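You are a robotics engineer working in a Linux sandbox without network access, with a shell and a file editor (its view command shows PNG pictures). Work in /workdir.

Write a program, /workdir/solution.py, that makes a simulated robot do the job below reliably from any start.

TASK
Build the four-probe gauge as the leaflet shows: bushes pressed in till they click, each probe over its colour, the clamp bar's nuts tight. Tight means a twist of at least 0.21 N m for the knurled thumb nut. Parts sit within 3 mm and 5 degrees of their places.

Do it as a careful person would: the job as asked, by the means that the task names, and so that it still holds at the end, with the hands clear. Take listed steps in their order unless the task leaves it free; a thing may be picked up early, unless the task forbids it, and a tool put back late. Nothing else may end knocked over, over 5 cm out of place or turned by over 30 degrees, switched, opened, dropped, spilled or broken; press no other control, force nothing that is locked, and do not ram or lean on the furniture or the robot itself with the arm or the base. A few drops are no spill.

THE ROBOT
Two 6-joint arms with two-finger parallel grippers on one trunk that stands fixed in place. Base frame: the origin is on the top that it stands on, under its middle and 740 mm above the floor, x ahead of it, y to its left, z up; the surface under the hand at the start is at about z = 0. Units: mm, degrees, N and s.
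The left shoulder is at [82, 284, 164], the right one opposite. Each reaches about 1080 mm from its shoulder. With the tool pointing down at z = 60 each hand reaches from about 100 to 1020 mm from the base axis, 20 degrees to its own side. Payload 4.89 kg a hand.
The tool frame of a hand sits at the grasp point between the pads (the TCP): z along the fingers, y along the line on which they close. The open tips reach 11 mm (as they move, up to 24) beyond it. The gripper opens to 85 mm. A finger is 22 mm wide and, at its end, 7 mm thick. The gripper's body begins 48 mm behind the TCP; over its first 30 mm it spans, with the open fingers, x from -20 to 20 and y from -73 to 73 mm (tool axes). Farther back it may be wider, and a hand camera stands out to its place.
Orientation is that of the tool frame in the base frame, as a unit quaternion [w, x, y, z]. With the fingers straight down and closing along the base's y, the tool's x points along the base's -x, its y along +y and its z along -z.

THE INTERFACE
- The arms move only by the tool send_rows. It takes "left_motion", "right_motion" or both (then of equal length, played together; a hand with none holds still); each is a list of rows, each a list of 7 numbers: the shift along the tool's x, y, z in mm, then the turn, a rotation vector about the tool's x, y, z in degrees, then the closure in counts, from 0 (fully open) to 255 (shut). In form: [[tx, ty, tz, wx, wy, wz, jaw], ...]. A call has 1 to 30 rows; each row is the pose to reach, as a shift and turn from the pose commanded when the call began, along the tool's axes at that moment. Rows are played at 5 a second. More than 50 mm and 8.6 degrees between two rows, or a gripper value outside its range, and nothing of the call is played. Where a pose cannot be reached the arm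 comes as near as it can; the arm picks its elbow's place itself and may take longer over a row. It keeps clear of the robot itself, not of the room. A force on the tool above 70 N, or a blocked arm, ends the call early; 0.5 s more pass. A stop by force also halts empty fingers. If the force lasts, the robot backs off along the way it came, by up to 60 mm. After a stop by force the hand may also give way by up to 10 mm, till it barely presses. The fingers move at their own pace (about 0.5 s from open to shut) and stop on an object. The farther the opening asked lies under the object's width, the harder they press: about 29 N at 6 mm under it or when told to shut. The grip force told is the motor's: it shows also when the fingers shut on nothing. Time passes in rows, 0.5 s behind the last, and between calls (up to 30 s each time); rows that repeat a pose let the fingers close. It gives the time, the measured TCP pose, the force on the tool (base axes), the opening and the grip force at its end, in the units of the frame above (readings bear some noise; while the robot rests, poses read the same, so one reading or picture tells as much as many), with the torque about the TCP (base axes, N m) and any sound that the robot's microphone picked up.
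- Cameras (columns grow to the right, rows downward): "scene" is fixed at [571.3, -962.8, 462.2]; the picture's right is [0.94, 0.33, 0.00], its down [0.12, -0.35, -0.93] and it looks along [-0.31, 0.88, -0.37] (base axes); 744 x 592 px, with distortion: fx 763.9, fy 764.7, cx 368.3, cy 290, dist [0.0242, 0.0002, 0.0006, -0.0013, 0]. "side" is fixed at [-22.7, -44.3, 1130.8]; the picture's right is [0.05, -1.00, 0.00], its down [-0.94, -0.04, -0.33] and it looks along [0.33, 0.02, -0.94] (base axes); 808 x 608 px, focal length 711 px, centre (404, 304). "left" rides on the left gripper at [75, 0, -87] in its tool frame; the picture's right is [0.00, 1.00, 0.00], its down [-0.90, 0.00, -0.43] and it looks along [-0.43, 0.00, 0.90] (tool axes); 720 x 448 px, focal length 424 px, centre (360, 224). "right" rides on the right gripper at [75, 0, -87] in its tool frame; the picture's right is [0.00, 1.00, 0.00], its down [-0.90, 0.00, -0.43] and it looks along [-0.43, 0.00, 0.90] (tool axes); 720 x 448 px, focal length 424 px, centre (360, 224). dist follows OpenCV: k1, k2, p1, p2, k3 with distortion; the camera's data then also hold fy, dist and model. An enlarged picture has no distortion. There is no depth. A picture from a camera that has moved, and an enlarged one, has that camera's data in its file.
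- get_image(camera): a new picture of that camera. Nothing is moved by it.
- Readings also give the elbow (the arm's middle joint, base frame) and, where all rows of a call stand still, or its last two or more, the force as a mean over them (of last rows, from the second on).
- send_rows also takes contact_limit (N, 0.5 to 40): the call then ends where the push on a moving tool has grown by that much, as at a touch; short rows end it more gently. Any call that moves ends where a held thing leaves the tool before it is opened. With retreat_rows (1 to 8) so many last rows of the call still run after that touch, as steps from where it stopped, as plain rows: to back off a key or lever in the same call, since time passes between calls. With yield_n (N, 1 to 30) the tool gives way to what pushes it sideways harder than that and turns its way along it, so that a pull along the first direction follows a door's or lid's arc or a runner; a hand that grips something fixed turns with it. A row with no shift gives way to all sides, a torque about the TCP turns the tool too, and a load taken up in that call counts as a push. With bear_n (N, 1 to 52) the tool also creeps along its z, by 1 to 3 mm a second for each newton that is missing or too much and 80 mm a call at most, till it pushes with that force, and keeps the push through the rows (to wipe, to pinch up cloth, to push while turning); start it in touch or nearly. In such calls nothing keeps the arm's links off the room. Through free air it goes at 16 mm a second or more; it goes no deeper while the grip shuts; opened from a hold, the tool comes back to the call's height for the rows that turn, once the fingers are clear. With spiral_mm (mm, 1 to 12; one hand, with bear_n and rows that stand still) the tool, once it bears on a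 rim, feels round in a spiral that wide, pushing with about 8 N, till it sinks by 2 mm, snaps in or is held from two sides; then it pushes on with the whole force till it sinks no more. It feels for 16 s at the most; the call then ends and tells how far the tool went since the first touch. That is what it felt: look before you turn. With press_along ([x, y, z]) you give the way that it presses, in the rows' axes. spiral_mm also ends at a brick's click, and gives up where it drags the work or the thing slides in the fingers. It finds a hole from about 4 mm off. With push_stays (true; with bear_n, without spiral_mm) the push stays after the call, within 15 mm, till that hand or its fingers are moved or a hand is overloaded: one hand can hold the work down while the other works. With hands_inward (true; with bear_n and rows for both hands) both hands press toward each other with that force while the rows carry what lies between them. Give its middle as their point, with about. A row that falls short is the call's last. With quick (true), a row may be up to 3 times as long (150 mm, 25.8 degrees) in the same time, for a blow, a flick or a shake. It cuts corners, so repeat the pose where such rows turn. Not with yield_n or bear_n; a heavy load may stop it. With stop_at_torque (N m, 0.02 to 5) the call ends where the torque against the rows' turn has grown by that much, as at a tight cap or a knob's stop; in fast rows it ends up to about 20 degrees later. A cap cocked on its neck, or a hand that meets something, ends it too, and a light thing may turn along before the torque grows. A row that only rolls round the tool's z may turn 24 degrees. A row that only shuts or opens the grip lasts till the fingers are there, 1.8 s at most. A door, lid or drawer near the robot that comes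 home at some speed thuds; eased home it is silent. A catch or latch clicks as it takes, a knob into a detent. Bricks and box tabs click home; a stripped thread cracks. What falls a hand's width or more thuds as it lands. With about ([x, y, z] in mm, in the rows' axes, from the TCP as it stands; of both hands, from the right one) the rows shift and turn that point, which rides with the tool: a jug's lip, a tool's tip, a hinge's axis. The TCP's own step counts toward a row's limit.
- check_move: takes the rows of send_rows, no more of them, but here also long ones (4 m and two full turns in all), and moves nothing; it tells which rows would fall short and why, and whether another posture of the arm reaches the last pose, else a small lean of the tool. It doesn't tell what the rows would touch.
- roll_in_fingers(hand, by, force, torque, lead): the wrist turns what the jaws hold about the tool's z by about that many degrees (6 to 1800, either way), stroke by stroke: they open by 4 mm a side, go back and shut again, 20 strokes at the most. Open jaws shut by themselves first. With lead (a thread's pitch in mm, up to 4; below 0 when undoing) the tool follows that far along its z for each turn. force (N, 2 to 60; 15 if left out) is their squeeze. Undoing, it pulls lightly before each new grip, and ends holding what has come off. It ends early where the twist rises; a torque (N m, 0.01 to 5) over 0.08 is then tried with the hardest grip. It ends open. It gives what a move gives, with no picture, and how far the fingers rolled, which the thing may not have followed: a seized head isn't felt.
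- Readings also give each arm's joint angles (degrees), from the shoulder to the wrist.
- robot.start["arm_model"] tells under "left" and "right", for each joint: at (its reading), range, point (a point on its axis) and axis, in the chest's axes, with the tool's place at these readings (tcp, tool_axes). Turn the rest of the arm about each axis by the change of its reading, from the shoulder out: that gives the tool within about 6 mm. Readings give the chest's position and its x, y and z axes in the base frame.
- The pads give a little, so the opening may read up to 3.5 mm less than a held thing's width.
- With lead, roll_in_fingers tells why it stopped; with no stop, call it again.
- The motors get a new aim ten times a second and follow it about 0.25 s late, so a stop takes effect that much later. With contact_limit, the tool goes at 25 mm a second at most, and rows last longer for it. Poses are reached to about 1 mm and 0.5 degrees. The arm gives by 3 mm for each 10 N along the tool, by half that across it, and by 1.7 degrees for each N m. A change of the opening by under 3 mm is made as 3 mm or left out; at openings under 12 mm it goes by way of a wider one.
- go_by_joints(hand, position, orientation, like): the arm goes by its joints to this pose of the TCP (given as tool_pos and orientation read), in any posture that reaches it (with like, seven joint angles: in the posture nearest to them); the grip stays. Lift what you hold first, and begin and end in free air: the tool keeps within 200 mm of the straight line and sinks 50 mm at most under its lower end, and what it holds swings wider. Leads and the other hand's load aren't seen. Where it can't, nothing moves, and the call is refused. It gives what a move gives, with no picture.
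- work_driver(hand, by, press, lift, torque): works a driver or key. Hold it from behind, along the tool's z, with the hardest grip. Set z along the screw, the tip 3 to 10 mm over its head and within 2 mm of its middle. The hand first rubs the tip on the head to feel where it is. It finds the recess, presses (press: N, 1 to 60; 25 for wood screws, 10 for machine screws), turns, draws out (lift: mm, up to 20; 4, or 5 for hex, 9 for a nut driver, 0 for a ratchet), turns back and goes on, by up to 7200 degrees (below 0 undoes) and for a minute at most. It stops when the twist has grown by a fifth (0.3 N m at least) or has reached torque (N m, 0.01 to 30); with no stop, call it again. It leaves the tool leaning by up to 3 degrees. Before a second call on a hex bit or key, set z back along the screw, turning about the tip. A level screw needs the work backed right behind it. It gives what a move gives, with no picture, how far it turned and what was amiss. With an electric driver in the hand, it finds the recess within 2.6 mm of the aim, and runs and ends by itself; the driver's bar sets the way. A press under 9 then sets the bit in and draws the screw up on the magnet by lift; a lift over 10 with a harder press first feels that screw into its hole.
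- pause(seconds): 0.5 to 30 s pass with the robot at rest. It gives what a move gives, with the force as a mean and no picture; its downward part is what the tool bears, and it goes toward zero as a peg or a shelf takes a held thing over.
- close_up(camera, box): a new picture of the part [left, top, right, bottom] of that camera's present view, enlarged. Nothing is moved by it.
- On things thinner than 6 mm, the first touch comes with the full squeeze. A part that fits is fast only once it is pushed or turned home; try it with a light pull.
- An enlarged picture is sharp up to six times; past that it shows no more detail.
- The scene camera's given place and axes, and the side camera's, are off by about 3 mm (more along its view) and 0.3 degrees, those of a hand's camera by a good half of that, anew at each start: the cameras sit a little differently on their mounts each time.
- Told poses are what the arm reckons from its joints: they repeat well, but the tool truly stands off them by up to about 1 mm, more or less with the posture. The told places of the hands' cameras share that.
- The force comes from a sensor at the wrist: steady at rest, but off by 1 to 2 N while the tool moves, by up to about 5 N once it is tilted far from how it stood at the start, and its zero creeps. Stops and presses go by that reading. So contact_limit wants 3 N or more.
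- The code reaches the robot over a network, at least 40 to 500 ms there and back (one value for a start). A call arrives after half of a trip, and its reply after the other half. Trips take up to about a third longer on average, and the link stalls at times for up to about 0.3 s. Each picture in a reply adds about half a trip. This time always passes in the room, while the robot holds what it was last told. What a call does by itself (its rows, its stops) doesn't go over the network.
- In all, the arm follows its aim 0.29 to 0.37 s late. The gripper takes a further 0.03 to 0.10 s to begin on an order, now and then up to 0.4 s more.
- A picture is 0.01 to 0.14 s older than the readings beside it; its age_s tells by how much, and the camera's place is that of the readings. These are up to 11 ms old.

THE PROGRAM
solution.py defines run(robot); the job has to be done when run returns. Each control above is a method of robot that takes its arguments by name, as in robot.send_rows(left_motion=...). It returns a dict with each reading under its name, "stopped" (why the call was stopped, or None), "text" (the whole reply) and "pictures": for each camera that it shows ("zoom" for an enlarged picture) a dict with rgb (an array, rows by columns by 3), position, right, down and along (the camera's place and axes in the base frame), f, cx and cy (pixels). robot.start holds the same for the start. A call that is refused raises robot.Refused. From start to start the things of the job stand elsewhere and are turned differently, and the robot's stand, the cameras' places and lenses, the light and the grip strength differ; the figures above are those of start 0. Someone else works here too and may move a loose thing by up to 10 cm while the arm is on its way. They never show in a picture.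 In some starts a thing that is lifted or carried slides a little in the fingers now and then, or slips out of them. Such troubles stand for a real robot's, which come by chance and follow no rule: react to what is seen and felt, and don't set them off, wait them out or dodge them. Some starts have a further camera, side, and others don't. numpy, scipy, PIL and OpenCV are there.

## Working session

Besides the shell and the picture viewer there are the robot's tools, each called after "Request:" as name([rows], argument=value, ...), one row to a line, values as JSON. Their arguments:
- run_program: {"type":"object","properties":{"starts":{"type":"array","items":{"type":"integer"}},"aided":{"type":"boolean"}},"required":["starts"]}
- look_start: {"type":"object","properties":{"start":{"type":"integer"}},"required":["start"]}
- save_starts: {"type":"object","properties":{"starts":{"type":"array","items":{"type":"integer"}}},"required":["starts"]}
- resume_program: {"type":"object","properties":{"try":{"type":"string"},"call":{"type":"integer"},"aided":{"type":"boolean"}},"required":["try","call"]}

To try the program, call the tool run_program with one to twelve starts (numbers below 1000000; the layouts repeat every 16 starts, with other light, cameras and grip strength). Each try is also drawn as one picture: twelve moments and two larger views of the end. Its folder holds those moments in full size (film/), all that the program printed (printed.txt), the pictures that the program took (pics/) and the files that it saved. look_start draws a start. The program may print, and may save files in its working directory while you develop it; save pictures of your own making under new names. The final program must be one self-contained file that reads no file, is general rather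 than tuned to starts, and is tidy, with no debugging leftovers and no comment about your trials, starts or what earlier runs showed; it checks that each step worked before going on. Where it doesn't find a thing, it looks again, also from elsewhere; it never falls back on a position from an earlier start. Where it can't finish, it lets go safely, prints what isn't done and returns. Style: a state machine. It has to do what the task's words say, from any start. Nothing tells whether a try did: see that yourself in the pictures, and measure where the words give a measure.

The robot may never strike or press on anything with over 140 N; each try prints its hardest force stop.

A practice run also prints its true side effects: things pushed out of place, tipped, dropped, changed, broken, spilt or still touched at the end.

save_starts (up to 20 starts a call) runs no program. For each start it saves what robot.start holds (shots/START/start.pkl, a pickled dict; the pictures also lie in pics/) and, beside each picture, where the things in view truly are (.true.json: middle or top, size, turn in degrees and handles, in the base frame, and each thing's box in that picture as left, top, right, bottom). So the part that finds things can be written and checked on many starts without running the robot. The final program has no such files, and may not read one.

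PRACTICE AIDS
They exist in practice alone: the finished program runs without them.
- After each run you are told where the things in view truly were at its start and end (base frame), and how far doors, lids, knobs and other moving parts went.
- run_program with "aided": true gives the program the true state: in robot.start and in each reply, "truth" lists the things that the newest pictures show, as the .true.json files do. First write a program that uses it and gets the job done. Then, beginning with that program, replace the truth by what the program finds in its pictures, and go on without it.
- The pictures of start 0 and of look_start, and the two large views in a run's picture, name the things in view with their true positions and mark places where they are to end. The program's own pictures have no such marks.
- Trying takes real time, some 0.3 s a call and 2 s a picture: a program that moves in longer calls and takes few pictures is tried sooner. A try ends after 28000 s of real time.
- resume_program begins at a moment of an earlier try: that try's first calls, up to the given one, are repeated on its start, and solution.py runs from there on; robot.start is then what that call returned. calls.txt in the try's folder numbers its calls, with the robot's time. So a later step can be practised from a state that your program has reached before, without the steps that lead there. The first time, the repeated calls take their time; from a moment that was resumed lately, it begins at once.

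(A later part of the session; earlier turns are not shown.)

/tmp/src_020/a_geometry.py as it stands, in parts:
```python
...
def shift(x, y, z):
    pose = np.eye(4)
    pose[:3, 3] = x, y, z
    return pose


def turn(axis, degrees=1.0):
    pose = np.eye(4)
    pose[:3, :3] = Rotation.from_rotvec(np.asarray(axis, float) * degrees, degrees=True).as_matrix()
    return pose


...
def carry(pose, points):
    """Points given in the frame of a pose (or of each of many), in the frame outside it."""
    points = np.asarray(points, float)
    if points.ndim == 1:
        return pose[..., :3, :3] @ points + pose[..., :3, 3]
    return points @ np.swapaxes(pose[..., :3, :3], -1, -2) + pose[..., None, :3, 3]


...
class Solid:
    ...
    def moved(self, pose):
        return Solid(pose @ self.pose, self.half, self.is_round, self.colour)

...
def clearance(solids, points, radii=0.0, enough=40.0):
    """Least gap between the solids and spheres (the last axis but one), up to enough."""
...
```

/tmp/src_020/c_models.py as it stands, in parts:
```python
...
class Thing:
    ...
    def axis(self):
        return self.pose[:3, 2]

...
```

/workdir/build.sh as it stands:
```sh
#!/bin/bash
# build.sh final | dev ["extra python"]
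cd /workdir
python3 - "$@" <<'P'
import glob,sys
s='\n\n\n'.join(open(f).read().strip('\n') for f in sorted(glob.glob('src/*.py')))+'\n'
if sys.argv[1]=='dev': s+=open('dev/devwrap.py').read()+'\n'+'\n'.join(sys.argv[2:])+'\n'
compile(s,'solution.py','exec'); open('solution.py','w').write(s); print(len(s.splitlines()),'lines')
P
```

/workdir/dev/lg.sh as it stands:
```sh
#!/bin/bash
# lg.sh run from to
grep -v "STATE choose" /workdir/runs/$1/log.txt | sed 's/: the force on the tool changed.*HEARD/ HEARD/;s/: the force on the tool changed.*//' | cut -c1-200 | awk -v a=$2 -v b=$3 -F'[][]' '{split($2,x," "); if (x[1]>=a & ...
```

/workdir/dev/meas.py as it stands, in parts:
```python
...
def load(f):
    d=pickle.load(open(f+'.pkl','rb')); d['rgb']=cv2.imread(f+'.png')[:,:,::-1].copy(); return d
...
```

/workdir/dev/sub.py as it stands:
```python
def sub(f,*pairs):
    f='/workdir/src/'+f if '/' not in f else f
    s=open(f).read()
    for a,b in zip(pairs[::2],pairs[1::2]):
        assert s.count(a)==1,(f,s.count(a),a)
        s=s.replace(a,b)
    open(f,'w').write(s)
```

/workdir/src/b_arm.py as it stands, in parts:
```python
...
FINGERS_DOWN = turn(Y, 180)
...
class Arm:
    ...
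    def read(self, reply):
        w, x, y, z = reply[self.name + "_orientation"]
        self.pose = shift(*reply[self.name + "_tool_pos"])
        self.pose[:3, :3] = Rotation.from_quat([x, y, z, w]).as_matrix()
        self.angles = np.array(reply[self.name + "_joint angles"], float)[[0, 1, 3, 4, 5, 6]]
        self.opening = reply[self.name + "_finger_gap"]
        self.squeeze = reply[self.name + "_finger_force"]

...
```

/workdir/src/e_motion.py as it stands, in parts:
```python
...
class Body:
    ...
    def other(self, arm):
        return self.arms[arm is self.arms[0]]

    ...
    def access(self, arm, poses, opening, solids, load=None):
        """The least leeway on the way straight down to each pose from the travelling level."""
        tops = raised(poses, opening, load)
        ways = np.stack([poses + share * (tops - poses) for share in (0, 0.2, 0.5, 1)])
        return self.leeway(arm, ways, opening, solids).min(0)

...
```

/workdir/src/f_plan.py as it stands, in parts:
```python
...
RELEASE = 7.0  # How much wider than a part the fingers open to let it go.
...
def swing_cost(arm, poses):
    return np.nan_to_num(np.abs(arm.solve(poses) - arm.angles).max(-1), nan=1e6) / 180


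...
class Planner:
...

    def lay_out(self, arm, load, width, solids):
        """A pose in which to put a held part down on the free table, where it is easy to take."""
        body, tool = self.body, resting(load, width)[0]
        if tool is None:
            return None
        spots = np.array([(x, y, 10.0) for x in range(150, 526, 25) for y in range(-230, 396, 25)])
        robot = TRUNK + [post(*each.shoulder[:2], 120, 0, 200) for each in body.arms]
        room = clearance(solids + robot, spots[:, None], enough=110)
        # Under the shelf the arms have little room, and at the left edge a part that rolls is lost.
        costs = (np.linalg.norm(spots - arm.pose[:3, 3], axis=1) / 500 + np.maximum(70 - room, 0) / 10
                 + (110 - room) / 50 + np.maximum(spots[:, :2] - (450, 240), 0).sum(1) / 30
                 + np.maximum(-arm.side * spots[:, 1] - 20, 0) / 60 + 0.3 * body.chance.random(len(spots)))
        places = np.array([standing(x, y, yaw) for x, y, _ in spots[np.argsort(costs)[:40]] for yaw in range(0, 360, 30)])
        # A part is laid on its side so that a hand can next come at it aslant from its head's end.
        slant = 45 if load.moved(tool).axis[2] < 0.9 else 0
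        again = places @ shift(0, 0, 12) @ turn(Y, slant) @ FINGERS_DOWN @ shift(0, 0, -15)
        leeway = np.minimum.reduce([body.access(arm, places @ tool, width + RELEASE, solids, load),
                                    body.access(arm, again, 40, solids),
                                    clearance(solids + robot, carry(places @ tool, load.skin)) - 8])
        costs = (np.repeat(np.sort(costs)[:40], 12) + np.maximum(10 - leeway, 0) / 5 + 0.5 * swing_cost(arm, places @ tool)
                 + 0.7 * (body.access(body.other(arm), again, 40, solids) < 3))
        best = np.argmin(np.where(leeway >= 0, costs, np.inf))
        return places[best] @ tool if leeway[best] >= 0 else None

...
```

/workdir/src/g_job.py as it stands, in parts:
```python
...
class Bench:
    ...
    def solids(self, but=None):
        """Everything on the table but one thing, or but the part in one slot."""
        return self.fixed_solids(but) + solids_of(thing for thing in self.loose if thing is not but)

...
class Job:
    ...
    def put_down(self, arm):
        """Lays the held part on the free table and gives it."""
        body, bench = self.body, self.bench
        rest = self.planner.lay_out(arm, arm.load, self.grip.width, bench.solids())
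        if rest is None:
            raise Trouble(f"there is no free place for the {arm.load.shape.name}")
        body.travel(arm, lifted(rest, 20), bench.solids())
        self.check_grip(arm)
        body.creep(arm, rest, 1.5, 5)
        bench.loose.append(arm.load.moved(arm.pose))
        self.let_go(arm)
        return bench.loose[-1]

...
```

```bash
cd /workdir && export OMP_NUM_THREADS=1 OPENBLAS_NUM_THREADS=1 && python3 - <<'E'
exec(open('/workdir/dev/sub.py').read())
sub('f_plan.py',
"""        slant = 45 if load.moved(tool).axis[2] < 0.9 else 0
        again = places @ shift(0, 0, 12) @ turn(Y, slant) @ FINGERS_DOWN @ shift(0, 0, -15)
        leeway = np.minimum.reduce([body.access(arm, places @ tool, width + RELEASE, solids, load),
                                    body.access(arm, again, 40, solids),
                                    clearance(solids + robot, carry(places @ tool, load.skin)) - 8])
        costs = (np.repeat(np.sort(costs)[:40], 12) + np.maximum(10 - leeway, 0) / 5 + 0.5 * swing_cost(arm, places @ tool)
                 + 0.7 * (body.access(body.other(arm), again, 40, solids) < 3))
""",
"""        steep, flat = (places @ shift(0, 0, 12) @ turn(Y, slant) @ FINGERS_DOWN @ shift(0, 0, -15)
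                       for slant in ((25, 45) if load.moved(tool).axis[2] < 0.9 else (0, 0)))
        leeway = np.minimum.reduce([body.access(arm, places @ tool, width + RELEASE, solids, load),
                                    body.access(arm, steep, 40, solids),
                                    clearance(solids + robot, carry(places @ tool, load.skin)) - 8])
        costs = (np.repeat(np.sort(costs)[:40], 12) + np.maximum(10 - leeway, 0) / 5
                 + 0.5 * swing_cost(arm, places @ tool) + 1.5 * (body.access(arm, flat, 40, solids) < 3)
                 + 0.7 * (body.access(body.other(arm), flat, 40, solids) < 3))
""")
E
(timeout 550 python3 dev/mcpath.py 0 1 2 3 4 5 6 7 > /tmp/mp1.txt 2>&1 & timeout 550 python3 dev/mcpath.py 8 9 10 11 12 13 14 15 > /tmp/mp2.txt 2>&1; wait); grep -h "LAY\|NO GR\|unreach\|Error\|Trouble" /tmp/mp1.txt /tmp/mp2.txt | sed 's/  */ /g;s/\[[0-9]*s tilt.*\] LAY/LAY/;s/rows.*gap/gap/;s/ymax.*//' | tr '\n' ';'; ./build.sh dev
```

```text
0 bush LAY l [172. -24.] gap 20 lee 13 ;0 red probe LAY l [181. -12.] gap 27 lee 16 ;0 green probe LAY l [152. 120.] gap 40 lee 16 ;1 bush LAY l [169. -5.] gap 21 lee 16 ;1 red probe LAY l [166. -3.] gap 26 lee 16 ;1 green probe LAY l [149. -6.] gap 40 lee 16 ;1 nut LAY r [ 400. -165.] gap 40 lee 8 ;2 bush LAY l [376. -7.] gap 40 lee 16 ;2 red probe LAY l [148. 120.] gap 35 lee 16 ;3 bush LAY l [440. 245.] gap 32 lee 16 ;3 green probe LAY l [458. 242.] gap 24 lee 16 ;4 bush LAY l [463. 268.] gap 22 lee 11 ;4 green probe LAY l [450. 225.] gap 29 lee 16 ;4 nut LAY r [234. 20.] gap 27 lee 16 ;5 red probe LAY l [453. 244.] gap 29 lee 8 ;5 green probe LAY l [449. 243.] gap 25 lee 16 ;6 bush LAY l [134. 120.] gap 30 lee 14 ;6 green probe LAY l [150. 139.] gap 26 lee 16 ;6 nut LAY r [ 175. -130.] gap 40 lee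 16 ; LAY r [215. -87.] gap 30 lee 16 ;7 red probe LAY l [168. 1.] gap 40 lee 16 ;7 green probe LAY l [172. 25.] gap 26 lee 15 ;7 nut LAY r [235. 13.] gap 24 lee 16 ; LAY r [164. 3.] gap 40 lee 16 ;8 bush LAY l [149. 120.] gap 36 lee 16 ;8 red probe LAY l [152. 163.] gap 30 lee 16 ;8 green probe LAY l [175. 193.] gap 40 lee 16 ;9 green probe LAY l [142. 120.] gap 26 lee 16 ;10 bush LAY l [152. 120.] gap 39 lee 16 ;10 bush LAY l [125. 120.] gap 40 lee 13 ;10 red probe LAY l [150. 120.] gap 27 lee 16 ;10 green probe LAY l [150. 145.] gap 24 lee 16 ;10 nut LAY r [ 212. -130.] gap 33 lee 16 ;11 bush LAY l [173. 17.] gap 31 lee 16 ;11 red probe LAY l [175. -4.] gap 40 lee 16 ;11 nut LAY r [ 135. -130.] gap 25 lee 16 ; LAY r [ 134. -155.] gap 25 lee 12 ;12 green probe LAY l [446. 222.] gap 24 lee 16 ;13 bush LAY l [148. 120.] gap 30 lee 16 ;13 bush LAY l [152. 169.] gap 29 lee 16 ;13 red probe LAY l [152. 145.] gap 40 lee 16 ;14 bush LAY l [131. 120.] gap 40 lee 15 ;14 green probe LAY l [151. 144.] gap 32 lee 16 ; out+=' '+carry_report(job,arm,lifted(rest,20),f'LAY {arm.name[0]} {rest[:2,3].round()}'); raise Trouble(f"no way is free for the {arm.name} arm");x.Trouble: no way is free for the right arm;2172 lines
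```

```bash
cd /workdir && export OMP_NUM_THREADS=1 OPENBLAS_NUM_THREADS=1 && python3 - <<'E'
exec(open('/workdir/dev/sub.py').read())
sub('f_plan.py',
"def lay_out(self, arm, load, width, solids):","def lay_out(self, arm, load, width, solids, unrest=0.0):",
"+ np.maximum(-arm.side * spots[:, 1] - 20, 0) / 60 + 0.3 * body.chance.random(len(spots)))",
"+ np.maximum(-arm.side * spots[:, 1] - 20, 0) / 30 + unrest * body.chance.random(len(spots)))")
sub('g_job.py',
"self.planner.lay_out(arm, arm.load, self.grip.width, bench.solids())","self.planner.lay_out(arm, arm.load, self.grip.width, bench.solids(), 0.7 * self.slot.setbacks)")
E
timeout 550 python3 dev/mcpath.py 14 2>&1 | tail -5 | cut -c1-170; grep -n "self.slot = \|self.slot, " src/g_job.py; ./build.sh dev
```

```text
  File "/workdir/src/e_motion.py", line 175, in travel
    path = self.route(arm, raised(goal, arm.opening, arm.load), arm.opening, solids)
  File "/workdir/src/e_motion.py", line 153, in route
    raise Trouble(f"no way is free for the {arm.name} arm")
x.Trouble: no way is free for the right arm
86:        self.slot = self.part = self.grip = None
307:        self.slot = next((slot for slot in bench.slots if slot.filled and not slot.done), None)
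316:        self.slot = slots[0]
321:            self.slot = min(tried, key=lambda slot: slot.setbacks)
326:        self.slot = self.open_slots(self.part.shape)[0]
407:            self.slot, slots = plan.slot, [plan.slot]
491:        body, bench, slot, opening = self.body, self.bench, self.slot, 40
2172 lines
```

```bash
cd /workdir && export OMP_NUM_THREADS=1 OPENBLAS_NUM_THREADS=1 && python3 - <<'E'
exec(open('/workdir/dev/sub.py').read())
sub('f_plan.py',
"""        steep, flat = (places @ shift(0, 0, 12) @ turn(Y, slant) @ FINGERS_DOWN @ shift(0, 0, -15)
                       for slant in ((25, 45) if load.moved(tool).axis[2] < 0.9 else (0, 0)))
        leeway = np.minimum.reduce([body.access(arm, places @ tool, width + RELEASE, solids, load),
                                    body.access(arm, steep, 40, solids),
                                    clearance(solids + robot, carry(places @ tool, load.skin)) - 8])
        costs = (np.repeat(np.sort(costs)[:40], 12) + np.maximum(10 - leeway, 0) / 5
                 + 0.5 * swing_cost(arm, places @ tool) + 1.5 * (body.access(arm, flat, 40, solids) < 3)
                 + 0.7 * (body.access(body.other(arm), flat, 40, solids) < 3))
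""",
"""        again = np.array([places @ shift(0, 0, 12) @ turn(Y, slant) @ FINGERS_DOWN @ shift(0, 0, -15)
                          for slant in ((25, 45) if load.moved(tool).axis[2] < 0.9 else (0, 0))])
        leeway = np.minimum(body.access(arm, places @ tool, width + RELEASE, solids, load),
                            clearance(solids + robot, carry(places @ tool, load.skin)) - 8)
        costs = (np.repeat(np.sort(costs)[:40], 12) + np.maximum(10 - leeway, 0) / 5
                 + 0.5 * swing_cost(arm, places @ tool) + 2 * (body.access(arm, again, 40, solids) < 3).sum(0)
                 + 0.7 * (body.access(body.other(arm), again[1], 40, solids) < 3))
""")
E
(timeout 550 python3 dev/mcpath.py 0 1 2 3 4 5 6 7 > /tmp/mp1.txt 2>&1 & timeout 550 python3 dev/mcpath.py 14 8 9 10 11 12 13 15 > /tmp/mp2.txt 2>&1; wait); grep -h "LAY\|NO GR\|unreach\|Error\|Trouble" /tmp/mp1.txt /tmp/mp2.txt | sed 's/  */ /g;s/\[[0-9]*s tilt.*\] LAY/LAY/;s/rows.*gap/gap/;s/ymax.*//' | tr '\n' ';'; ./build.sh dev
```

```text
0 bush LAY l [172. 1.] gap 23 lee 13 ;0 red probe LAY l [181. -12.] gap 27 lee 16 ;0 green probe LAY l [152. 19.] gap 40 lee 16 ;1 bush LAY l [144. -5.] gap 22 lee 16 ;1 red probe LAY l [166. -3.] gap 26 lee 16 ;1 green probe LAY l [174. -6.] gap 40 lee 16 ;1 nut LAY r [159. 25.] gap 25 lee 9 ;2 bush LAY l [376. -7.] gap 40 lee 16 ;2 red probe LAY l [148. 145.] gap 40 lee 16 ;3 bush LAY l [440. 245.] gap 32 lee 16 ;3 green probe LAY l [458. 242.] gap 24 lee 16 ;4 bush LAY l [463. 268.] gap 22 lee 11 ;4 green probe LAY l [445. 217.] gap 32 lee 16 ;4 nut LAY r [234. 20.] gap 27 lee 16 ;5 red probe LAY l [453. 244.] gap 29 lee 8 ;5 green probe LAY l [449. 243.] gap 25 lee 16 ;6 bush LAY l [134. 120.] gap 30 lee 14 ;6 green probe LAY l [150. 139.] gap 26 lee 16 ;6 nut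 LAY r [ 175. -155.] gap 40 lee 16 ; LAY r [215. -87.] gap 37 lee 16 ;7 red probe LAY l [168. 1.] gap 40 lee 16 ;7 green probe LAY l [172. 25.] gap 26 lee 15 ;7 nut LAY r [235. 13.] gap 24 lee 16 ; LAY r [164. 3.] gap 40 lee 16 ;14 bush LAY l [131. 120.] gap 40 lee 15 ;14 green probe LAY l [151. 69.] gap 28 lee 16 ;14 nut LAY r [ 165. -230.] gap 40 lee 16 ; LAY r [166. 45.] gap 23 lee 16 ;8 bush LAY l [149. 120.] gap 36 lee 16 ;8 red probe LAY l [152. 163.] gap 30 lee 16 ;8 green probe LAY l [150. 168.] gap 40 lee 16 ;9 green probe LAY l [142. 120.] gap 26 lee 16 ;10 bush LAY l [152. 120.] gap 39 lee 16 ;10 bush LAY l [125. 120.] gap 40 lee 13 ;10 red probe LAY l [150. 120.] gap 27 lee 16 ;10 green probe LAY l [150. 120.] gap 26 lee 16 ;10 nut LAY r [ 287. -130.] gap 40 lee 16 ; LAY r [ 234. -130.] gap 25 lee 16 ;11 bush LAY l [173. 17.] gap 31 lee 16 ;11 red probe LAY l [175. -4.] gap 40 lee 16 ;11 nut LAY r [ 135. -155.] gap 33 lee 10 ; LAY r [ 134. -155.] gap 40 lee 12 ;12 green probe LAY l [446. 222.] gap 24 lee 16 ;13 bush LAY l [149. 94.] gap 22 lee 16 ;13 bush LAY l [152. 119.] gap 27 lee 16 ;13 red probe LAY l [152. 145.] gap 40 lee 16 ;15 green probe LAY l [173. -5.] gap 40 lee 15 ;2171 lines
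```

Request:
run_program(starts=[0,4,39,40,41,42,47,33], aided=true)

```text
start 0: the program ran to its end; ended at 1657 s after 581 calls; force stops 0; side effects: none; picture: runs/022_start0/film.png
truly, at the start (base frame, mm): gauge frame middle [336.0, -85.0, 67.0], turned 102.0 degrees; red gauge probe middle [392.0, 128.0, 15.0], turned 175.0 degrees; yellow gauge probe middle [363.0, 251.0, 48.0], turned -90.0 degrees; green gauge probe middle [246.0, 149.0, 15.0], turned -170.0 degrees; blue gauge probe middle [363.0, 203.0, 45.0], turned -90.0 degrees; red clamp bar middle [355.0, -374.0, 37.0], turned -92.0 degrees; brass guide bush middle [328.0, 366.0, 10.0], turned 13.0 degrees; brass guide bush middle [305.0, 114.0, 21.0], turned -112.0 degrees; brass guide bush middle [397.0, 171.0, 21.0], turned 178.0 degrees; brass guide bush middle [356.0, 62.0, 13.0], turned 140.0 degrees; knurled thumb nut middle [274.0, -445.0, 16.0], turned 52.0 degrees; knurled thumb nut middle [245.0, -269.0, 16.0], turned 57.0 degrees; leaflet middle [545.0, -126.0, 133.0], turned -83.0 degrees
truly, at the end (base frame, mm): gauge frame middle [334.0, -85.0, 67.0], turned 102.0 degrees; red gauge probe middle [347.0, -144.0, 68.0], turned -37.0 degrees; yellow gauge probe middle [339.0, -105.0, 59.0], turned -110.0 degrees; green gauge probe middle [330.0, -66.0, 65.0], turned 35.0 degrees; blue gauge probe middle [322.0, -26.0, 62.0], turned -139.0 degrees; red clamp bar middle [335.0, -85.0, 129.0], turned -78.0 degrees; brass guide bush middle [347.0, -144.0, 69.0], turned 16.0 degrees; brass guide bush middle [322.0, -27.0, 69.0], turned -139.0 degrees; brass guide bush middle [330.0, -66.0, 69.0], turned 164.0 degrees; brass guide bush middle [338.0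, -105.0, 69.0], turned -13.0 degrees; knurled thumb nut middle [313.0, 14.0, 127.0], turned 14.0 degrees; knurled thumb nut middle [355.0, -185.0, 127.0], turned 58.0 degrees; white wiping cloth middle [254.0, -773.0, 18.0], its own corners [[295.0, -857.0, 1.0], [218.0, -820.0, 1.0], [207.0, -773.0, 1.0], [290.0, -643.0, 1.0]], 30% lying open; clamp bar board middle [310.0, -373.0, 10.0], turned -92.0 degrees; orange wiping cloth middle [15.0, -746.0, 15.0], its own corners [[-29.0, -867.0, 10.0], [9.0, -789.0, 1.0], [80.0, -643.0, 1.0], [110.0, -765.0, 1.0]], 32% lying open
pick: the bush does not come up freely
lay_out: the left arm's move ended early: stopped in row 15 (left hand): the held thing left the tool; the commanded pose is now the measured one
the gauge is built
calls 581, setbacks 2, real 2951s

start 4: the program ran to its end; ended at 1510 s after 553 calls; force stops 0; side effects: none; picture: runs/022_start4/film.png
truly, at the start (base frame, mm): gauge frame middle [214.0, -84.0, 67.0], turned -26.0 degrees; red gauge probe middle [173.0, 200.0, 11.0], turned -27.0 degrees; yellow gauge probe middle [313.0, 251.0, 48.0], turned -90.0 degrees; green gauge probe middle [260.0, 265.0, 15.0], turned -147.0 degrees; blue gauge probe middle [313.0, 203.0, 45.0], turned -90.0 degrees; red clamp bar middle [304.0, -403.0, 37.0], turned -94.0 degrees; brass guide bush middle [201.0, 244.0, 21.0], turned 29.0 degrees; brass guide bush middle [267.0, 211.0, 21.0], turned -171.0 degrees; brass guide bush middle [172.0, 25.0, 13.0], turned 48.0 degrees; brass guide bush middle [260.0, 104.0, 21.0], turned -56.0 degrees; knurled thumb nut middle [170.0, -278.0, 12.0], turned 152.0 degrees; knurled thumb nut middle [347.0, -380.0, 16.0], turned -179.0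 degrees; leaflet middle [503.0, -110.0, 133.0], turned -96.0 degrees; bush board middle [268.0, 179.0, 17.0], turned -90.0 degrees
truly, at the end (base frame, mm): gauge frame middle [214.0, -85.0, 67.0], turned -27.0 degrees; red gauge probe middle [161.0, -58.0, 68.0], turned -29.0 degrees; yellow gauge probe middle [196.0, -76.0, 59.0], turned -133.0 degrees; green gauge probe middle [232.0, -93.0, 65.0], turned -47.0 degrees; blue gauge probe middle [268.0, -112.0, 62.0], turned -139.0 degrees; red clamp bar middle [214.0, -85.0, 129.0], turned -27.0 degrees; brass guide bush middle [160.0, -58.0, 69.0], turned -1.0 degrees; brass guide bush middle [232.0, -94.0, 69.0], turned -157.0 degrees; brass guide bush middle [268.0, -111.0, 69.0], turned 77.0 degrees; brass guide bush middle [196.0, -76.0, 69.0], turned -173.0 degrees; knurled thumb nut middle [123.0, -39.0, 127.0], turned 38.0 degrees; knurled thumb nut middle [305.0, -130.0, 127.0], turned 111.0 degrees; white wiping cloth middle [204.0, -773.0, 18.0], its own corners [[245.0, -857.0, 1.0], [168.0, -820.0, 1.0], [157.0, -773.0, 1.0], [240.0, -643.0, 1.0]], 30% lying open; clamp bar board middle [259.0, -400.0, 10.0], turned -94.0 degrees
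the gauge is built
calls 553, setbacks 0, real 2865s

start 39: the program ran to its end; ended at 1375 s after 503 calls; force stops 0; side effects: none; picture: runs/022_start39/film.png
truly, at the start (base frame, mm): gauge frame middle [326.0, -85.0, 67.0], turned -115.0 degrees; red gauge probe middle [240.0, 124.0, 15.0], turned 179.0 degrees; yellow gauge probe middle [363.0, 251.0, 48.0], turned -90.0 degrees; green gauge probe middle [393.0, 76.0, 12.0], turned 6.0 degrees; blue gauge probe middle [363.0, 203.0, 45.0], turned -90.0 degrees; red clamp bar middle [363.0, -361.0, 37.0], turned -90.0 degrees; brass guide bush middle [230.0, 291.0, 13.0], turned -11.0 degrees; brass guide bush middle [402.0, 188.0, 21.0], turned -178.0 degrees; brass guide bush middle [304.0, 118.0, 21.0], turned -54.0 degrees; brass guide bush middle [203.0, 169.0, 9.0], turned -84.0 degrees; knurled thumb nut middle [320.0, -327.0, 16.0], turned 93.0 degrees; knurled thumb nut middle [286.0, -493.0, 12.0], turned -47.0 degrees; leaflet middle [552.0, -187.0, 133.0], turned -85.0 degrees; bush board middle [318.0, 179.0, 17.0], turned -90.0 degrees; leaflet middle [569.0, 250.0, 813.0], turned -90.0 degrees
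truly, at the end (base frame, mm): gauge frame middle [325.0, -85.0, 67.0], turned -115.0 degrees; red gauge probe middle [350.0, -30.0, 68.0], turned -146.0 degrees; yellow gauge probe middle [334.0, -66.0, 59.0], turned -135.0 degrees; green gauge probe middle [317.0, -103.0, 65.0], turned 57.0 degrees; blue gauge probe middle [300.0, -139.0, 62.0], turned -170.0 degrees; red clamp bar middle [326.0, -84.0, 129.0], turned -115.0 degrees; brass guide bush middle [317.0, -103.0, 69.0], turned -93.0 degrees; brass guide bush middle [334.0, -67.0, 69.0], turned -180.0 degrees; brass guide bush middle [300.0, -139.0, 69.0], turned 3.0 degrees; brass guide bush middle [350.0, -30.0, 69.0], turned -149.0 degrees; knurled thumb nut middle [282.0, -177.0, 127.0], turned 71.0 degrees; knurled thumb nut middle [368.0, 8.0, 127.0], turned -3.0 degrees; white wiping cloth middle [255.0, -773.0, 18.0], its own corners [[295.0, -857.0, 1.0], [218.0, -820.0, 1.0], [207.0, -772.0, 1.0], [290.0, -642.0, 1.0]], 30% lying open; clamp bar board middle [318.0, -361.0, 10.0], turned -90.0 degrees; orange wiping cloth middle [15.0, -746.0, 15.0], its own corners [[-29.0, -867.0, 10.0], [10.0, -789.0, 1.0], [80.0, -643.0, 1.0], [111.0, -765.0, 1.0]], 32% lying open
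the gauge is built
calls 503, setbacks 0, real 2558s

start 40: the program ran to its end; ended at 1359 s after 520 calls; force stops 0; side effects: none; picture: runs/022_start40/film.png
truly, at the start (base frame, mm): gauge frame middle [347.0, -24.0, 67.0], turned -178.0 degrees; red gauge probe middle [447.0, 235.0, 15.0], turned -1.0 degrees; yellow gauge probe middle [413.0, 301.0, 48.0], turned -90.0 degrees; green gauge probe middle [292.0, 141.0, 15.0], turned 176.0 degrees; blue gauge probe middle [413.0, 253.0, 45.0], turned -90.0 degrees; red clamp bar middle [399.0, -302.0, 37.0], turned -89.0 degrees; brass guide bush middle [351.0, 309.0, 21.0], turned -38.0 degrees; brass guide bush middle [259.0, 272.0, 10.0], turned 68.0 degrees; brass guide bush middle [376.0, 262.0, 21.0], turned -13.0 degrees; brass guide bush middle [258.0, 199.0, 10.0], turned 91.0 degrees; knurled thumb nut middle [340.0, -425.0, 16.0], turned 174.0 degrees; knurled thumb nut middle [340.0, -191.0, 16.0], turned 142.0 degrees; leaflet middle [603.0, -68.0, 133.0], turned -94.0 degrees; bush board middle [368.0, 229.0, 17.0], turned -90.0 degrees
truly, at the end (base frame, mm): gauge frame middle [346.0, -25.0, 67.0], turned -177.0 degrees; red gauge probe middle [406.0, -22.0, 68.0], turned 100.0 degrees; yellow gauge probe middle [366.0, -24.0, 59.0], turned -160.0 degrees; green gauge probe middle [326.0, -25.0, 65.0], turned -19.0 degrees; blue gauge probe middle [286.0, -28.0, 62.0], turned -56.0 degrees; red clamp bar middle [347.0, -25.0, 129.0], turned 3.0 degrees; brass guide bush middle [366.0, -24.0, 69.0], turned -142.0 degrees; brass guide bush middle [326.0, -26.0, 69.0], turned -102.0 degrees; brass guide bush middle [406.0, -22.0, 69.0], turned -52.0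 degrees; brass guide bush middle [286.0, -27.0, 69.0], turned 113.0 degrees; knurled thumb nut middle [448.0, -20.0, 127.0], turned -87.0 degrees; knurled thumb nut middle [244.0, -29.0, 127.0], turned 125.0 degrees; white wiping cloth middle [304.0, -723.0, 18.0], its own corners [[345.0, -807.0, 1.0], [268.0, -770.0, 1.0], [257.0, -723.0, 1.0], [340.0, -593.0, 1.0]], 30% lying open; clamp bar board middle [354.0, -303.0, 10.0], turned -89.0 degrees
the gauge is built
calls 520, setbacks 0, real 2514s

start 41: the program ran to its end; ended at 2472 s after 830 calls; force stops 0; side effects: none; picture: runs/022_start41/film.png
truly, at the start (base frame, mm): gauge frame middle [276.0, -29.0, 67.0], turned -18.0 degrees; red gauge probe middle [224.0, 183.0, 12.0], turned -80.0 degrees; yellow gauge probe middle [363.0, 251.0, 48.0], turned -90.0 degrees; green gauge probe middle [418.0, 109.0, 11.0], turned 150.0 degrees; blue gauge probe middle [363.0, 203.0, 45.0], turned -90.0 degrees; red clamp bar middle [353.0, -351.0, 37.0], turned -88.0 degrees; brass guide bush middle [320.0, 207.0, 21.0], turned -171.0 degrees; brass guide bush middle [312.0, 95.0, 21.0], turned -2.0 degrees; brass guide bush middle [241.0, 146.0, 21.0], turned -170.0 degrees; brass guide bush middle [248.0, 105.0, 21.0], turned -78.0 degrees; knurled thumb nut middle [285.0, -271.0, 16.0], turned -21.0 degrees; knurled thumb nut middle [301.0, -439.0, 16.0], turned -144.0 degrees; leaflet middle [564.0, -89.0, 133.0], turned -88.0 degrees; bush board middle [318.0, 179.0, 17.0], turned -90.0 degrees
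truly, at the end (base frame, mm): gauge frame middle [276.0, -29.0, 67.0], turned -18.0 degrees; red gauge probe middle [219.0, -11.0, 68.0], turned -5.0 degrees; yellow gauge probe middle [258.0, -24.0, 59.0], turned -133.0 degrees; green gauge probe middle [296.0, -35.0, 65.0], turned 122.0 degrees; blue gauge probe middle [334.0, -48.0, 62.0], turned -99.0 degrees; red clamp bar middle [276.0, -29.0, 129.0], turned -18.0 degrees; brass guide bush middle [333.0, -48.0, 69.0], turned -170.0 degrees; brass guide bush middle [295.0, -35.0, 69.0], turned -25.0 degrees; brass guide bush middle [257.0, -23.0, 69.0], turned 169.0 degrees; brass guide bush middle [219.0, -11.0, 69.0], turned -83.0 degrees; knurled thumb nut middle [373.0, -61.0, 127.0], turned -44.0 degrees; knurled thumb nut middle [179.0, 2.0, 128.0], turned -83.0 degrees; white wiping cloth middle [254.0, -773.0, 18.0], its own corners [[295.0, -857.0, 1.0], [218.0, -820.0, 1.0], [207.0, -773.0, 1.0], [290.0, -643.0, 1.0]], 30% lying open; clamp bar board middle [308.0, -353.0, 10.0], turned -88.0 degrees; orange wiping cloth middle [15.0, -746.0, 15.0], its own corners [[-29.0, -867.0, 10.0], [9.0, -789.0, 1.0], [80.0, -643.0, 1.0], [110.0, -765.0, 1.0]], 32% lying open
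insert: the right arm's move ended early: stopped in row 5 (right hand): the held thing left the tool; the commanded pose is now the measured one
tighten: the nut at -102 mm did not come tight
confirm: the nut at -102 mm is not in its place
tighten: the nut at -102 mm did not come tight
confirm: the nut at -102 mm is not in its place
examine: the nut is not where it was
tighten: the nut at -102 mm did not come tight
confirm: the nut at -102 mm is not in its place
confirm: the nut at -102 mm is not in its place
confirm: the nut at -102 mm is not in its place
confirm: the nut at -102 mm is not in its place
not done: nut at -102 mm
calls 830, setbacks 11, real 4392s

start 42: the program ran to its end; ended at 1324 s after 485 calls; force stops 0; side effects: none; picture: runs/022_start42/film.png
truly, at the start (base frame, mm): gauge frame middle [264.0, -2.0, 67.0], turned -177.0 degrees; red gauge probe middle [337.0, 358.0, 7.0], turned 9.0 degrees; yellow gauge probe middle [351.0, 256.0, 48.0], turned -85.0 degrees; green gauge probe middle [457.0, 271.0, 7.0], turned -130.0 degrees; blue gauge probe middle [355.0, 209.0, 45.0], turned -85.0 degrees; red clamp bar middle [361.0, -350.0, 37.0], turned -85.0 degrees; brass guide bush middle [307.0, 161.0, 21.0], turned -118.0 degrees; brass guide bush middle [211.0, 93.0, 9.0], turned -126.0 degrees; brass guide bush middle [394.0, 164.0, 21.0], turned 10.0 degrees; brass guide bush middle [231.0, 334.0, 13.0], turned 83.0 degrees; knurled thumb nut middle [282.0, -442.0, 16.0], turned -174.0 degrees; knurled thumb nut middle [409.0, -275.0, 11.0], turned -155.0 degrees; leaflet middle [571.0, -106.0, 133.0], turned -94.0 degrees; bush board middle [313.0, 181.0, 17.0], turned -85.0 degrees
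truly, at the end (base frame, mm): gauge frame middle [263.0, -3.0, 67.0], turned -177.0 degrees; red gauge probe middle [323.0, 1.0, 68.0], turned -43.0 degrees; yellow gauge probe middle [283.0, -2.0, 59.0], turned -50.0 degrees; green gauge probe middle [244.0, -4.0, 65.0], turned -123.0 degrees; blue gauge probe middle [203.0, -7.0, 62.0], turned -50.0 degrees; red clamp bar middle [264.0, -3.0, 129.0], turned 3.0 degrees; brass guide bush middle [283.0, -2.0, 69.0], turned -147.0 degrees; brass guide bush middle [203.0, -7.0, 69.0], turned -133.0 degrees; brass guide bush middle [243.0, -4.0, 69.0], turned -37.0 degrees; brass guide bush middle [323.0, 0.0, 69.0], turned 68.0 degrees; knurled thumb nut middle [365.0, 3.0, 127.0], turned 141.0 degrees; knurled thumb nut middle [161.0, -9.0, 127.0], turned -154.0 degrees; white wiping cloth middle [254.0, -773.0, 18.0], its own corners [[295.0, -857.0, 1.0], [218.0, -820.0, 1.0], [207.0, -773.0, 1.0], [290.0, -643.0, 1.0]], 30% lying open; clamp bar board middle [316.0, -354.0, 10.0], turned -85.0 degrees; orange wiping cloth middle [15.0, -746.0, 15.0], its own corners [[-29.0, -867.0, 10.0], [9.0, -789.0, 1.0], [80.0, -643.0, 1.0], [110.0, -765.0, 1.0]], 32% lying open
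the gauge is built
calls 485, setbacks 0, real 2467s

start 47: the program ran to its end; ended at 1660 s after 589 calls; force stops 0; side effects: none; picture: runs/022_start47/film.png
truly, at the start (base frame, mm): gauge frame middle [283.0, -142.0, 67.0], turned 1.0 degrees; red gauge probe middle [401.0, 269.0, 14.0], turned -148.0 degrees; yellow gauge probe middle [363.0, 251.0, 48.0], turned -90.0 degrees; green gauge probe middle [231.0, 228.0, 13.0], turned -144.0 degrees; blue gauge probe middle [363.0, 203.0, 45.0], turned -90.0 degrees; red clamp bar middle [354.0, -362.0, 37.0], turned -99.0 degrees; brass guide bush middle [319.0, 150.0, 21.0], turned -79.0 degrees; brass guide bush middle [316.0, 257.0, 21.0], turned 160.0 degrees; brass guide bush middle [249.0, 110.0, 21.0], turned -32.0 degrees; brass guide bush middle [329.0, 101.0, 21.0], turned -81.0 degrees; knurled thumb nut middle [402.0, -335.0, 16.0], turned -5.0 degrees; knurled thumb nut middle [397.0, -419.0, 13.0], turned -149.0 degrees; leaflet middle [559.0, -145.0, 133.0], turned -86.0 degrees; bush board middle [318.0, 179.0, 17.0], turned -90.0 degrees; clamp bar board middle [309.0, -356.0, 10.0], turned -99.0 degrees
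truly, at the end (base frame, mm): gauge frame middle [283.0, -142.0, 67.0], turned 1.0 degrees; red gauge probe middle [223.0, -143.0, 68.0], turned 12.0 degrees; yellow gauge probe middle [263.0, -143.0, 59.0], turned -89.0 degrees; green gauge probe middle [303.0, -141.0, 65.0], turned 3.0 degrees; blue gauge probe middle [343.0, -141.0, 62.0], turned -176.0 degrees; red clamp bar middle [283.0, -143.0, 129.0], turned 1.0 degrees; brass guide bush middle [263.0, -143.0, 69.0], turned -93.0 degrees; brass guide bush middle [303.0, -142.0, 69.0], turned 63.0 degrees; brass guide bush middle [223.0, -144.0, 69.0], turned 18.0 degrees; brass guide bush middle [343.0, -141.0, 69.0], turned -81.0 degrees; knurled thumb nut middle [385.0, -140.0, 127.0], turned -25.0 degrees; knurled thumb nut middle [181.0, -145.0, 127.0], turned -115.0 degrees; white wiping cloth middle [254.0, -773.0, 18.0], its own corners [[295.0, -857.0, 1.0], [218.0, -820.0, 1.0], [207.0, -773.0, 1.0], [290.0, -643.0, 1.0]], 30% lying open; clamp bar board middle [309.0, -356.0, 10.0], turned -99.0 degrees; orange wiping cloth middle [15.0, -746.0, 15.0], its own corners [[-29.0, -867.0, 10.0], [9.0, -789.0, 1.0], [80.0, -643.0, 1.0], [110.0, -765.0, 1.0]], 32% lying open
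pick: the bush is not in the fingers
pick: the green probe is not where it was
the gauge is built
calls 589, setbacks 2, real 3057s

start 33: the program ran to its end; ended at 1440 s after 539 calls; force stops 0; side effects: none; picture: runs/022_start33/film.png
truly, at the start (base frame, mm): gauge frame middle [293.0, -88.0, 67.0], turned -112.0 degrees; red gauge probe middle [405.0, 229.0, 15.0], turned -11.0 degrees; yellow gauge probe middle [363.0, 251.0, 48.0], turned -90.0 degrees; green gauge probe middle [229.0, 131.0, 12.0], turned -122.0 degrees; blue gauge probe middle [363.0, 203.0, 45.0], turned -90.0 degrees; red clamp bar middle [360.0, -396.0, 37.0], turned -99.0 degrees; brass guide bush middle [241.0, 263.0, 21.0], turned 111.0 degrees; brass guide bush middle [327.0, 241.0, 21.0], turned -18.0 degrees; brass guide bush middle [455.0, 34.0, 10.0], turned -168.0 degrees; brass guide bush middle [258.0, 80.0, 21.0], turned -38.0 degrees; knurled thumb nut middle [231.0, -303.0, 12.0], turned 168.0 degrees; knurled thumb nut middle [409.0, -424.0, 12.0], turned 42.0 degrees; leaflet middle [570.0, -63.0, 133.0], turned -86.0 degrees; bush board middle [318.0, 179.0, 17.0], turned -90.0 degrees
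truly, at the end (base frame, mm): gauge frame middle [292.0, -88.0, 67.0], turned -112.0 degrees; red gauge probe middle [315.0, -32.0, 68.0], turned 33.0 degrees; yellow gauge probe middle [300.0, -69.0, 59.0], turned -153.0 degrees; green gauge probe middle [285.0, -106.0, 65.0], turned -65.0 degrees; blue gauge probe middle [269.0, -144.0, 62.0], turned -179.0 degrees; red clamp bar middle [292.0, -88.0, 129.0], turned -112.0 degrees; brass guide bush middle [300.0, -69.0, 69.0], turned 84.0 degrees; brass guide bush middle [284.0, -106.0, 69.0], turned -121.0 degrees; brass guide bush middle [269.0, -143.0, 69.0], turned 13.0 degrees; brass guide bush middle [315.0, -32.0, 69.0], turned -40.0 degrees; knurled thumb nut middle [331.0, 7.0, 127.0], turned 122.0 degrees; knurled thumb nut middle [254.0, -182.0, 127.0], turned 35.0 degrees; white wiping cloth middle [254.0, -773.0, 18.0], its own corners [[295.0, -857.0, 1.0], [218.0, -820.0, 1.0], [207.0, -773.0, 1.0], [290.0, -643.0, 1.0]], 30% lying open; clamp bar board middle [316.0, -389.0, 10.0], turned -99.0 degrees; orange wiping cloth middle [15.0, -746.0, 15.0], its own corners [[-29.0, -867.0, 10.0], [9.0, -789.0, 1.0], [80.0, -643.0, 1.0], [110.0, -765.0, 1.0]], 32% lying open
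the gauge is built
calls 539, setbacks 0, real 2685s
```

```bash
cd /workdir; for r in runs/022_*; do echo $r $(grep -c "HEARD.*snap" $r/log.txt) $(grep -c "pop" $r/log.txt) $(grep -c "CRASH" $r/log.txt); done; grep -n "STATE tighten" runs/022_start41/log.txt; dev/lg.sh 022_start41 480 680 | grep -v "fit refit\| part 0" | cut -c1-260
```

```text
runs/022_start0 4 0 0
runs/022_start33 4 0 0
runs/022_start39 4 0 0
runs/022_start4 4 0 0
runs/022_start40 4 0 0
runs/022_start41 4 0 0
runs/022_start42 4 0 0
runs/022_start47 4 0 0
313:[ 481  1898s] STATE tighten nut at +102 mm
350:[ 527  2426s] STATE tighten nut at -102 mm
398:[ 595  2687s] STATE tighten nut at -102 mm
457:[ 697  3481s] STATE tighten nut at -102 mm
[ 481  1898s]       fit depth_in q 0.91 moved [-0.1 -0.1  6. ] 1.6deg nut [373.2 -59.9 135.6] tilt 2 (err [ 0.3  0.1 -1.4] true tilt 0)
[ 481  1898s]       fit depth_in q 0.87 moved [ 0.1 -0.1  2.6] 1.7deg nut [373.3 -59.9 136. ] tilt 2 (err [ 0.4  0.  -1. ] true tilt 0)
[ 481  1898s]       fit depth_in q 0.87 moved [ 0.1 -0.1 -1. ] 1.6deg nut [373.4 -60.  136.1] tilt 2 (err [ 0.4  0.  -0.9] true tilt 0)
[ 481  1898s] STATE tighten nut at +102 mm
[ 484  1908s]     send_rows right {'contact_limit': 6} [373.1, -59.9, 156.2] F [-0.3, -0.3, 1.3] gap 39.9 0.0  
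[ 485  2053s]     roll_in_fingers right {'hand': 'right', 'by': 1800.0, 'torque': 0.3, 'lead': 1.25} [373.6, -60.2, 152.4] F [-0.5, -0.5, 1.0] gap 41.0 0.0  
[ 485  2053s]        rolled 1160.0 7
[ 486  2203s]     roll_in_fingers right {'hand': 'right', 'by': 1720.0, 'torque': 0.3, 'lead': 1.25} [373.8, -60.9, 149.2] F [-0.1, -0.6, 1.0] gap 41.0 0.1  
[ 486  2203s]        rolled 900.0 6
[ 487  2269s]     roll_in_fingers right {'hand': 'right', 'by': 820.0, 'torque': 0.3, 'lead': 1.25} [374.1, -61.1, 149.2] F [-0.1, -0.3, 0.7] gap 41.4 0.1 STOP the twist at the wrist rose to the torqu
[ 487  2269s]        rolled 127.0 3
[ 488  2273s] STATE examine nut at -102 mm
[ 494  2296s] STATE pick nut at -102 mm
[ 494  2297s]       grasp 0.7s right cost 2.0 direct True w 28.0 open 41.0 tilt 0 lean 3 camside False at [ 0.   0.  20.5] tcp [ 311.87 -369.35   32.81]
[ 497  2307s]       fit pick q 0.56 moved [-0.   0.3  0.3] 0.2deg nut [ 311.8 -369.1   12.6] tilt 3 (err [-0.1  0.  -5.4] true tilt 180)
[ 499  2315s]     send_rows right {'contact_limit': 6} [311.8, -369.4, 32.8] F [0.2, -0.3, 1.1] gap 40.7 0.1  
[ 501  2325s]     send_rows right {'contact_limit': 25} [311.5, -369.3, 72.5] F [-0.2, -0.4, -0.1] gap 28.1 28.7  
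[ 501  2325s] STATE insert nut at -102 mm
[ 505  2341s]       load [-0.85 -0.03 19.82] axis [-0.08  0.   -1.  ] lean 4.6 [0.59, 0.62, 0.59, 0.09, 0.57, 0.5, 0.14, 0.54, 0.51, 0.51, 0.6, 0.64, 0.64] nut [178.8   3.  168. ] tilt 7 (err [ 0.7 -0
[ 508  2349s]       load [-1.06  0.05 20.07] axis [-0.08  0.   -1.  ] lean 4.5 [0.66] nut [180.1   1.7 167.5] tilt 0 (err [ 0.1  0.7 -4.5] true tilt 176)
[ 511  2357s]       load [-0.75 -0.02 19.83] axis [-0.06  0.   -1.  ] lean 3.4 [0.6] nut [179.5   1.6 153.4] tilt 1 (err [ 0.5  0.6 -4.6] true tilt 176)
[ 513  2368s]     send_rows right {'contact_limit': 7} [179.1, -0.2, 154.9] F [0.5, 0.3, 1.3] gap 27.7 27.7  
[ 515  2380s]     send_rows right {'contact_limit': 4} [179.8, -0.0, 155.3] F [-0.6, 0.5, 1.3] gap 27.7 28.0 STOP stopped in row 9 (right hand)
[ 517  2393s]     send_rows right {'contact_limit': 4} [178.6, 0.5, 155.0] F [1.0, -0.1, 1.5] gap 27.7 27.6 STOP stopped in row 10 (right hand)
[ 521  2408s] STATE confirm nut at -102 mm
[ 523  2413s]       fit depth_in q 0.69 moved [ 0.2  0.9 -5.4] 0.4deg nut [179.8   2.4 124. ] tilt 0 (err [ 0.8  0.4 -6. ] true tilt 180)
[ 523  2413s]       fit depth_in q 0.63 moved [-0.   0.4 -8. ] 0.5deg nut [179.6   1.9 125.2] tilt 0 (err [ 0.6 -0.1 -4.8] true tilt 180)
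[ 523  2413s]       fit depth_in q 0.22 moved [-0.5 -0.2 -4.9] 2.2deg nut [179.1   1.3 132. ] tilt 2 (err [ 0.1 -0.8  2. ] true tilt 180)
[ 527  2426s]       fit depth_in q 0.59 moved [-0.1  0.6 -4.8] 0.9deg nut [179.7   2.3 124.5] tilt 1 (err [ 0.7  0.3 -5.5] true tilt 180)
[ 527  2426s]       fit depth_in q 0.40 moved [-0.6  0.4 -5.6] 5.9deg nut [179.2   2.1 127.4] tilt 6 (err [ 0.2 -0.1 -2.5] true tilt 180)
[ 527  2426s]       fit depth_in q 0.23 moved [-1.  -0.5 -2.5] 1.1deg nut [178.7   1.2 134.3] tilt 1 (err [-0.3 -0.9  4.3] true tilt 180)
[ 527  2426s] STATE tighten nut at -102 mm
[ 530  2436s]     send_rows right {'contact_limit': 6} [179.4, 1.2, 156.5] F [0.1, -0.1, 1.7] gap 40.3 0.2  
[ 531  2440s]     roll_in_fingers right {'hand': 'right', 'by': 1800.0, 'torque': 0.3, 'lead': 1.25} [179.5, 1.7, 158.6] F [0.0, 0.0, 2.3] gap 0.0 20.5 STOP the grip shut on nothing 
[ 531  2440s]        rolled 0.0 0
[ 532  2450s]     roll_in_fingers right {'hand': 'right', 'by': 1800.0, 'torque': 0.3, 'lead': 1.25} [179.5, 1.7, 158.6] F [0.0, -0.4, 1.6] gap 0.0 20.6 STOP the jaws are shut, and hold nothing 
[ 532  2450s]        rolled 0.0 0
[ 533  2460s]     roll_in_fingers right {'hand': 'right', 'by': 1800.0, 'torque': 0.3, 'lead': 1.25} [179.5, 1.7, 158.6] F [0.1, -0.4, 1.7] gap 0.0 20.9 STOP the jaws are shut, and hold nothing 
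[ 533  2460s]        rolled 0.0 0
[ 534  2471s]     roll_in_fingers right {'hand': 'right', 'by': 1800.0, 'torque': 0.3, 'lead': 1.25} [179.5, 1.7, 158.6] F [-0.1, -0.2, 1.7] gap 0.0 20.6 STOP the jaws are shut, and hold nothing 
[ 534  2471s]        rolled 0.0 0
[ 535  2481s]     roll_in_fingers right {'hand': 'right', 'by': 1800.0, 'torque': 0.3, 'lead': 1.25} [179.5, 1.7, 158.6] F [-0.1, -0.4, 1.7] gap 0.0 20.9 STOP the jaws are shut, and hold nothing 
[ 535  2481s]        rolled 0.0 0
[ 536  2493s]     roll_in_fingers right {'hand': 'right', 'by': 1800.0, 'torque': 0.3, 'lead': 1.25} [179.5, 1.7, 158.6] F [-0.1, -0.2, 1.6] gap 0.0 20.4 STOP the jaws are shut, and hold nothing 
[ 536  2493s]        rolled 0.0 0
[ 537  2497s] TROUBLE the nut at -102 mm did not come tight
[ 537  2497s] STATE recover nut at -102 mm
[ 537  2497s] STATE survey nut at -102 mm
[ 562  2572s] STATE list_parts nut at -102 mm
[ 562  2572s] STATE confirm nut at -102 mm
[ 564  2581s]       fit depth_in q 0.62 moved [-0.3 -0.1 -4.8] 1.8deg nut [179.    2.1 124.8] tilt 2 (err [ 0.1  0.1 -5.2] true tilt 180)
[ 564  2581s]       fit depth_in q 0.59 moved [-0.5 -0.1 -7.9] 0.7deg nut [178.8   2.1 125.5] tilt 1 (err [-0.2  0.1 -4.5] true tilt 180)
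[ 564  2581s]       fit depth_in q 0.59 moved [ -0.6  -0.1 -11.2] 1.2deg nut [178.7   2.1 125.9] tilt 1 (err [-0.3  0.1 -4.1] true tilt 180)
[ 568  2595s]       fit depth_in q 0.64 moved [-0.4 -0.2 -5. ] 0.8deg nut [179.    2.  124.6] tilt 1 (err [ 0.  -0.  -5.4] true tilt 180)
[ 568  2595s]       fit depth_in q 0.57 moved [-0.6 -0.1 -7.6] 1.2deg nut [178.8   2.  125.8] tilt 1 (err [-0.2  0.1 -4.2] true tilt 180)
[ 568  2595s]       fit depth_in q 0.32 moved [-0.2 -0.4 -1.5] 1.9deg nut [179.1   1.7 135.7] tilt 2 (err [ 0.1 -0.2  5.7] true tilt 180)
[ 568  2595s] TROUBLE the nut at -102 mm is not in its place
[ 568  2595s] STATE recover nut at -102 mm
[ 568  2595s] STATE survey nut at -102 mm
[ 593  2673s] STATE list_parts nut at -102 mm
[ 593  2675s] STATE confirm nut at -102 mm
[ 595  2687s]       fit depth_in q 0.71 moved [-0.4 -0.2 -4.7] 1.4deg nut [179.    1.7 125.1] tilt 1 (err [ 0.  -0.3 -4.9] true tilt 180)
[ 595  2687s]       fit depth_in q 0.74 moved [-0.4 -0.1 -7.9] 0.7deg nut [179.    1.8 125.6] tilt 1 (err [ 0.  -0.2 -4.4] true tilt 180)
[ 595  2687s]       fit depth_in q 0.71 moved [ -0.6  -0.  -10.7] 0.3deg nut [178.8   1.9 126.5] tilt 0 (err [-0.2 -0.1 -3.5] true tilt 180)
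[ 595  2687s] STATE tighten nut at -102 mm
[ 598  2697s]     send_rows right {'contact_limit': 6} [178.9, 1.8, 156.1] F [0.1, -0.1, 1.4] gap 40.3 0.1  
[ 599  2830s]     roll_in_fingers right {'hand': 'right', 'by': 1800.0, 'torque': 0.3, 'lead': 1.25} [179.1, 1.8, 155.2] F [-0.4, -0.4, 1.3] gap 27.7 0.0  
[ 599  2830s]        rolled 950.0 6
[ 600  2966s]     roll_in_fingers right {'hand': 'right', 'by': 1800.0, 'torque': 0.3, 'lead': 1.25} [180.0, 2.2, 155.1] F [0.3, -0.6, 1.2] gap 27.7 0.0  
[ 600  2966s]        rolled 900.0 6
[ 601  3110s]     roll_in_fingers right {'hand': 'right', 'by': 1030.0000000000002, 'torque': 0.3, 'lead': 1.25} [180.4, 2.3, 155.1] F [-0.1, -0.7, 1.0] gap 27.7 0.0  
[ 601  3110s]        rolled 900.0 6
[ 602  3169s]     roll_in_fingers right {'hand': 'right', 'by': 130.0000000000001, 'torque': 0.3, 'lead': 1.25} [180.0, 2.1, 155.1] F [0.6, -0.6, 1.3] gap 27.7 0.0  
[ 602  3169s]        rolled 130.0 3
[ 603  3172s] TROUBLE the nut at -102 mm did not come tight
[ 603  3172s] STATE recover nut at -102 mm
[ 603  3172s] STATE survey nut at -102 mm
[ 628  3257s] STATE list_parts nut at -102 mm
[ 628  3257s] STATE confirm nut at -102 mm
[ 630  3266s]       fit depth_in q 0.59 moved [-0.2 -0.6 -4.9] 2.5deg nut [179.1   1.9 124.6] tilt 2 (err [ 0.2 -0.  -5.4] true tilt 180)
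[ 630  3266s]       fit depth_in q 0.24 moved [ 0.2  0.1 -2.3] 0.6deg nut [179.5   2.6 131. ] tilt 1 (err [0.5 0.5 1. ] true tilt 180)
[ 630  3266s]       fit depth_in q 0.18 moved [ 0.  -0.2 -0.6] 0.9deg nut [179.4   2.2 136.4] tilt 1 (err [0.4 0.3 6.4] true tilt 180)
[ 634  3277s]       fit depth_in q 0.57 moved [-0.1 -0.4 -4.7] 3.3deg nut [179.3   1.9 124.8] tilt 3 (err [ 0.4 -0.  -5.2] true tilt 180)
[ 634  3277s]       fit depth_in q 0.27 moved [-0.1 -0.2 -2.8] 0.4deg nut [179.3   2.1 130.4] tilt 0 (err [0.3 0.1 0.4] true tilt 180)
[ 634  3277s]       fit depth_in q 0.22 moved [-0.3 -0.5 -1.6] 2.7deg nut [179.1   1.8 135.4] tilt 3 (err [ 0.2 -0.1  5.4] true tilt 180)
[ 634  3277s] TROUBLE the nut at -102 mm is not in its place
[ 634  3277s] STATE recover nut at -102 mm
[ 634  3277s] STATE survey nut at -102 mm
[ 660  3363s] STATE list_parts nut at -102 mm
[ 660  3364s] STATE examine nut at -102 mm
[ 666  3390s] TROUBLE the nut is not where it was
[ 666  3390s] STATE recover nut at -102 mm
[ 666  3390s] STATE survey nut at -102 mm
```

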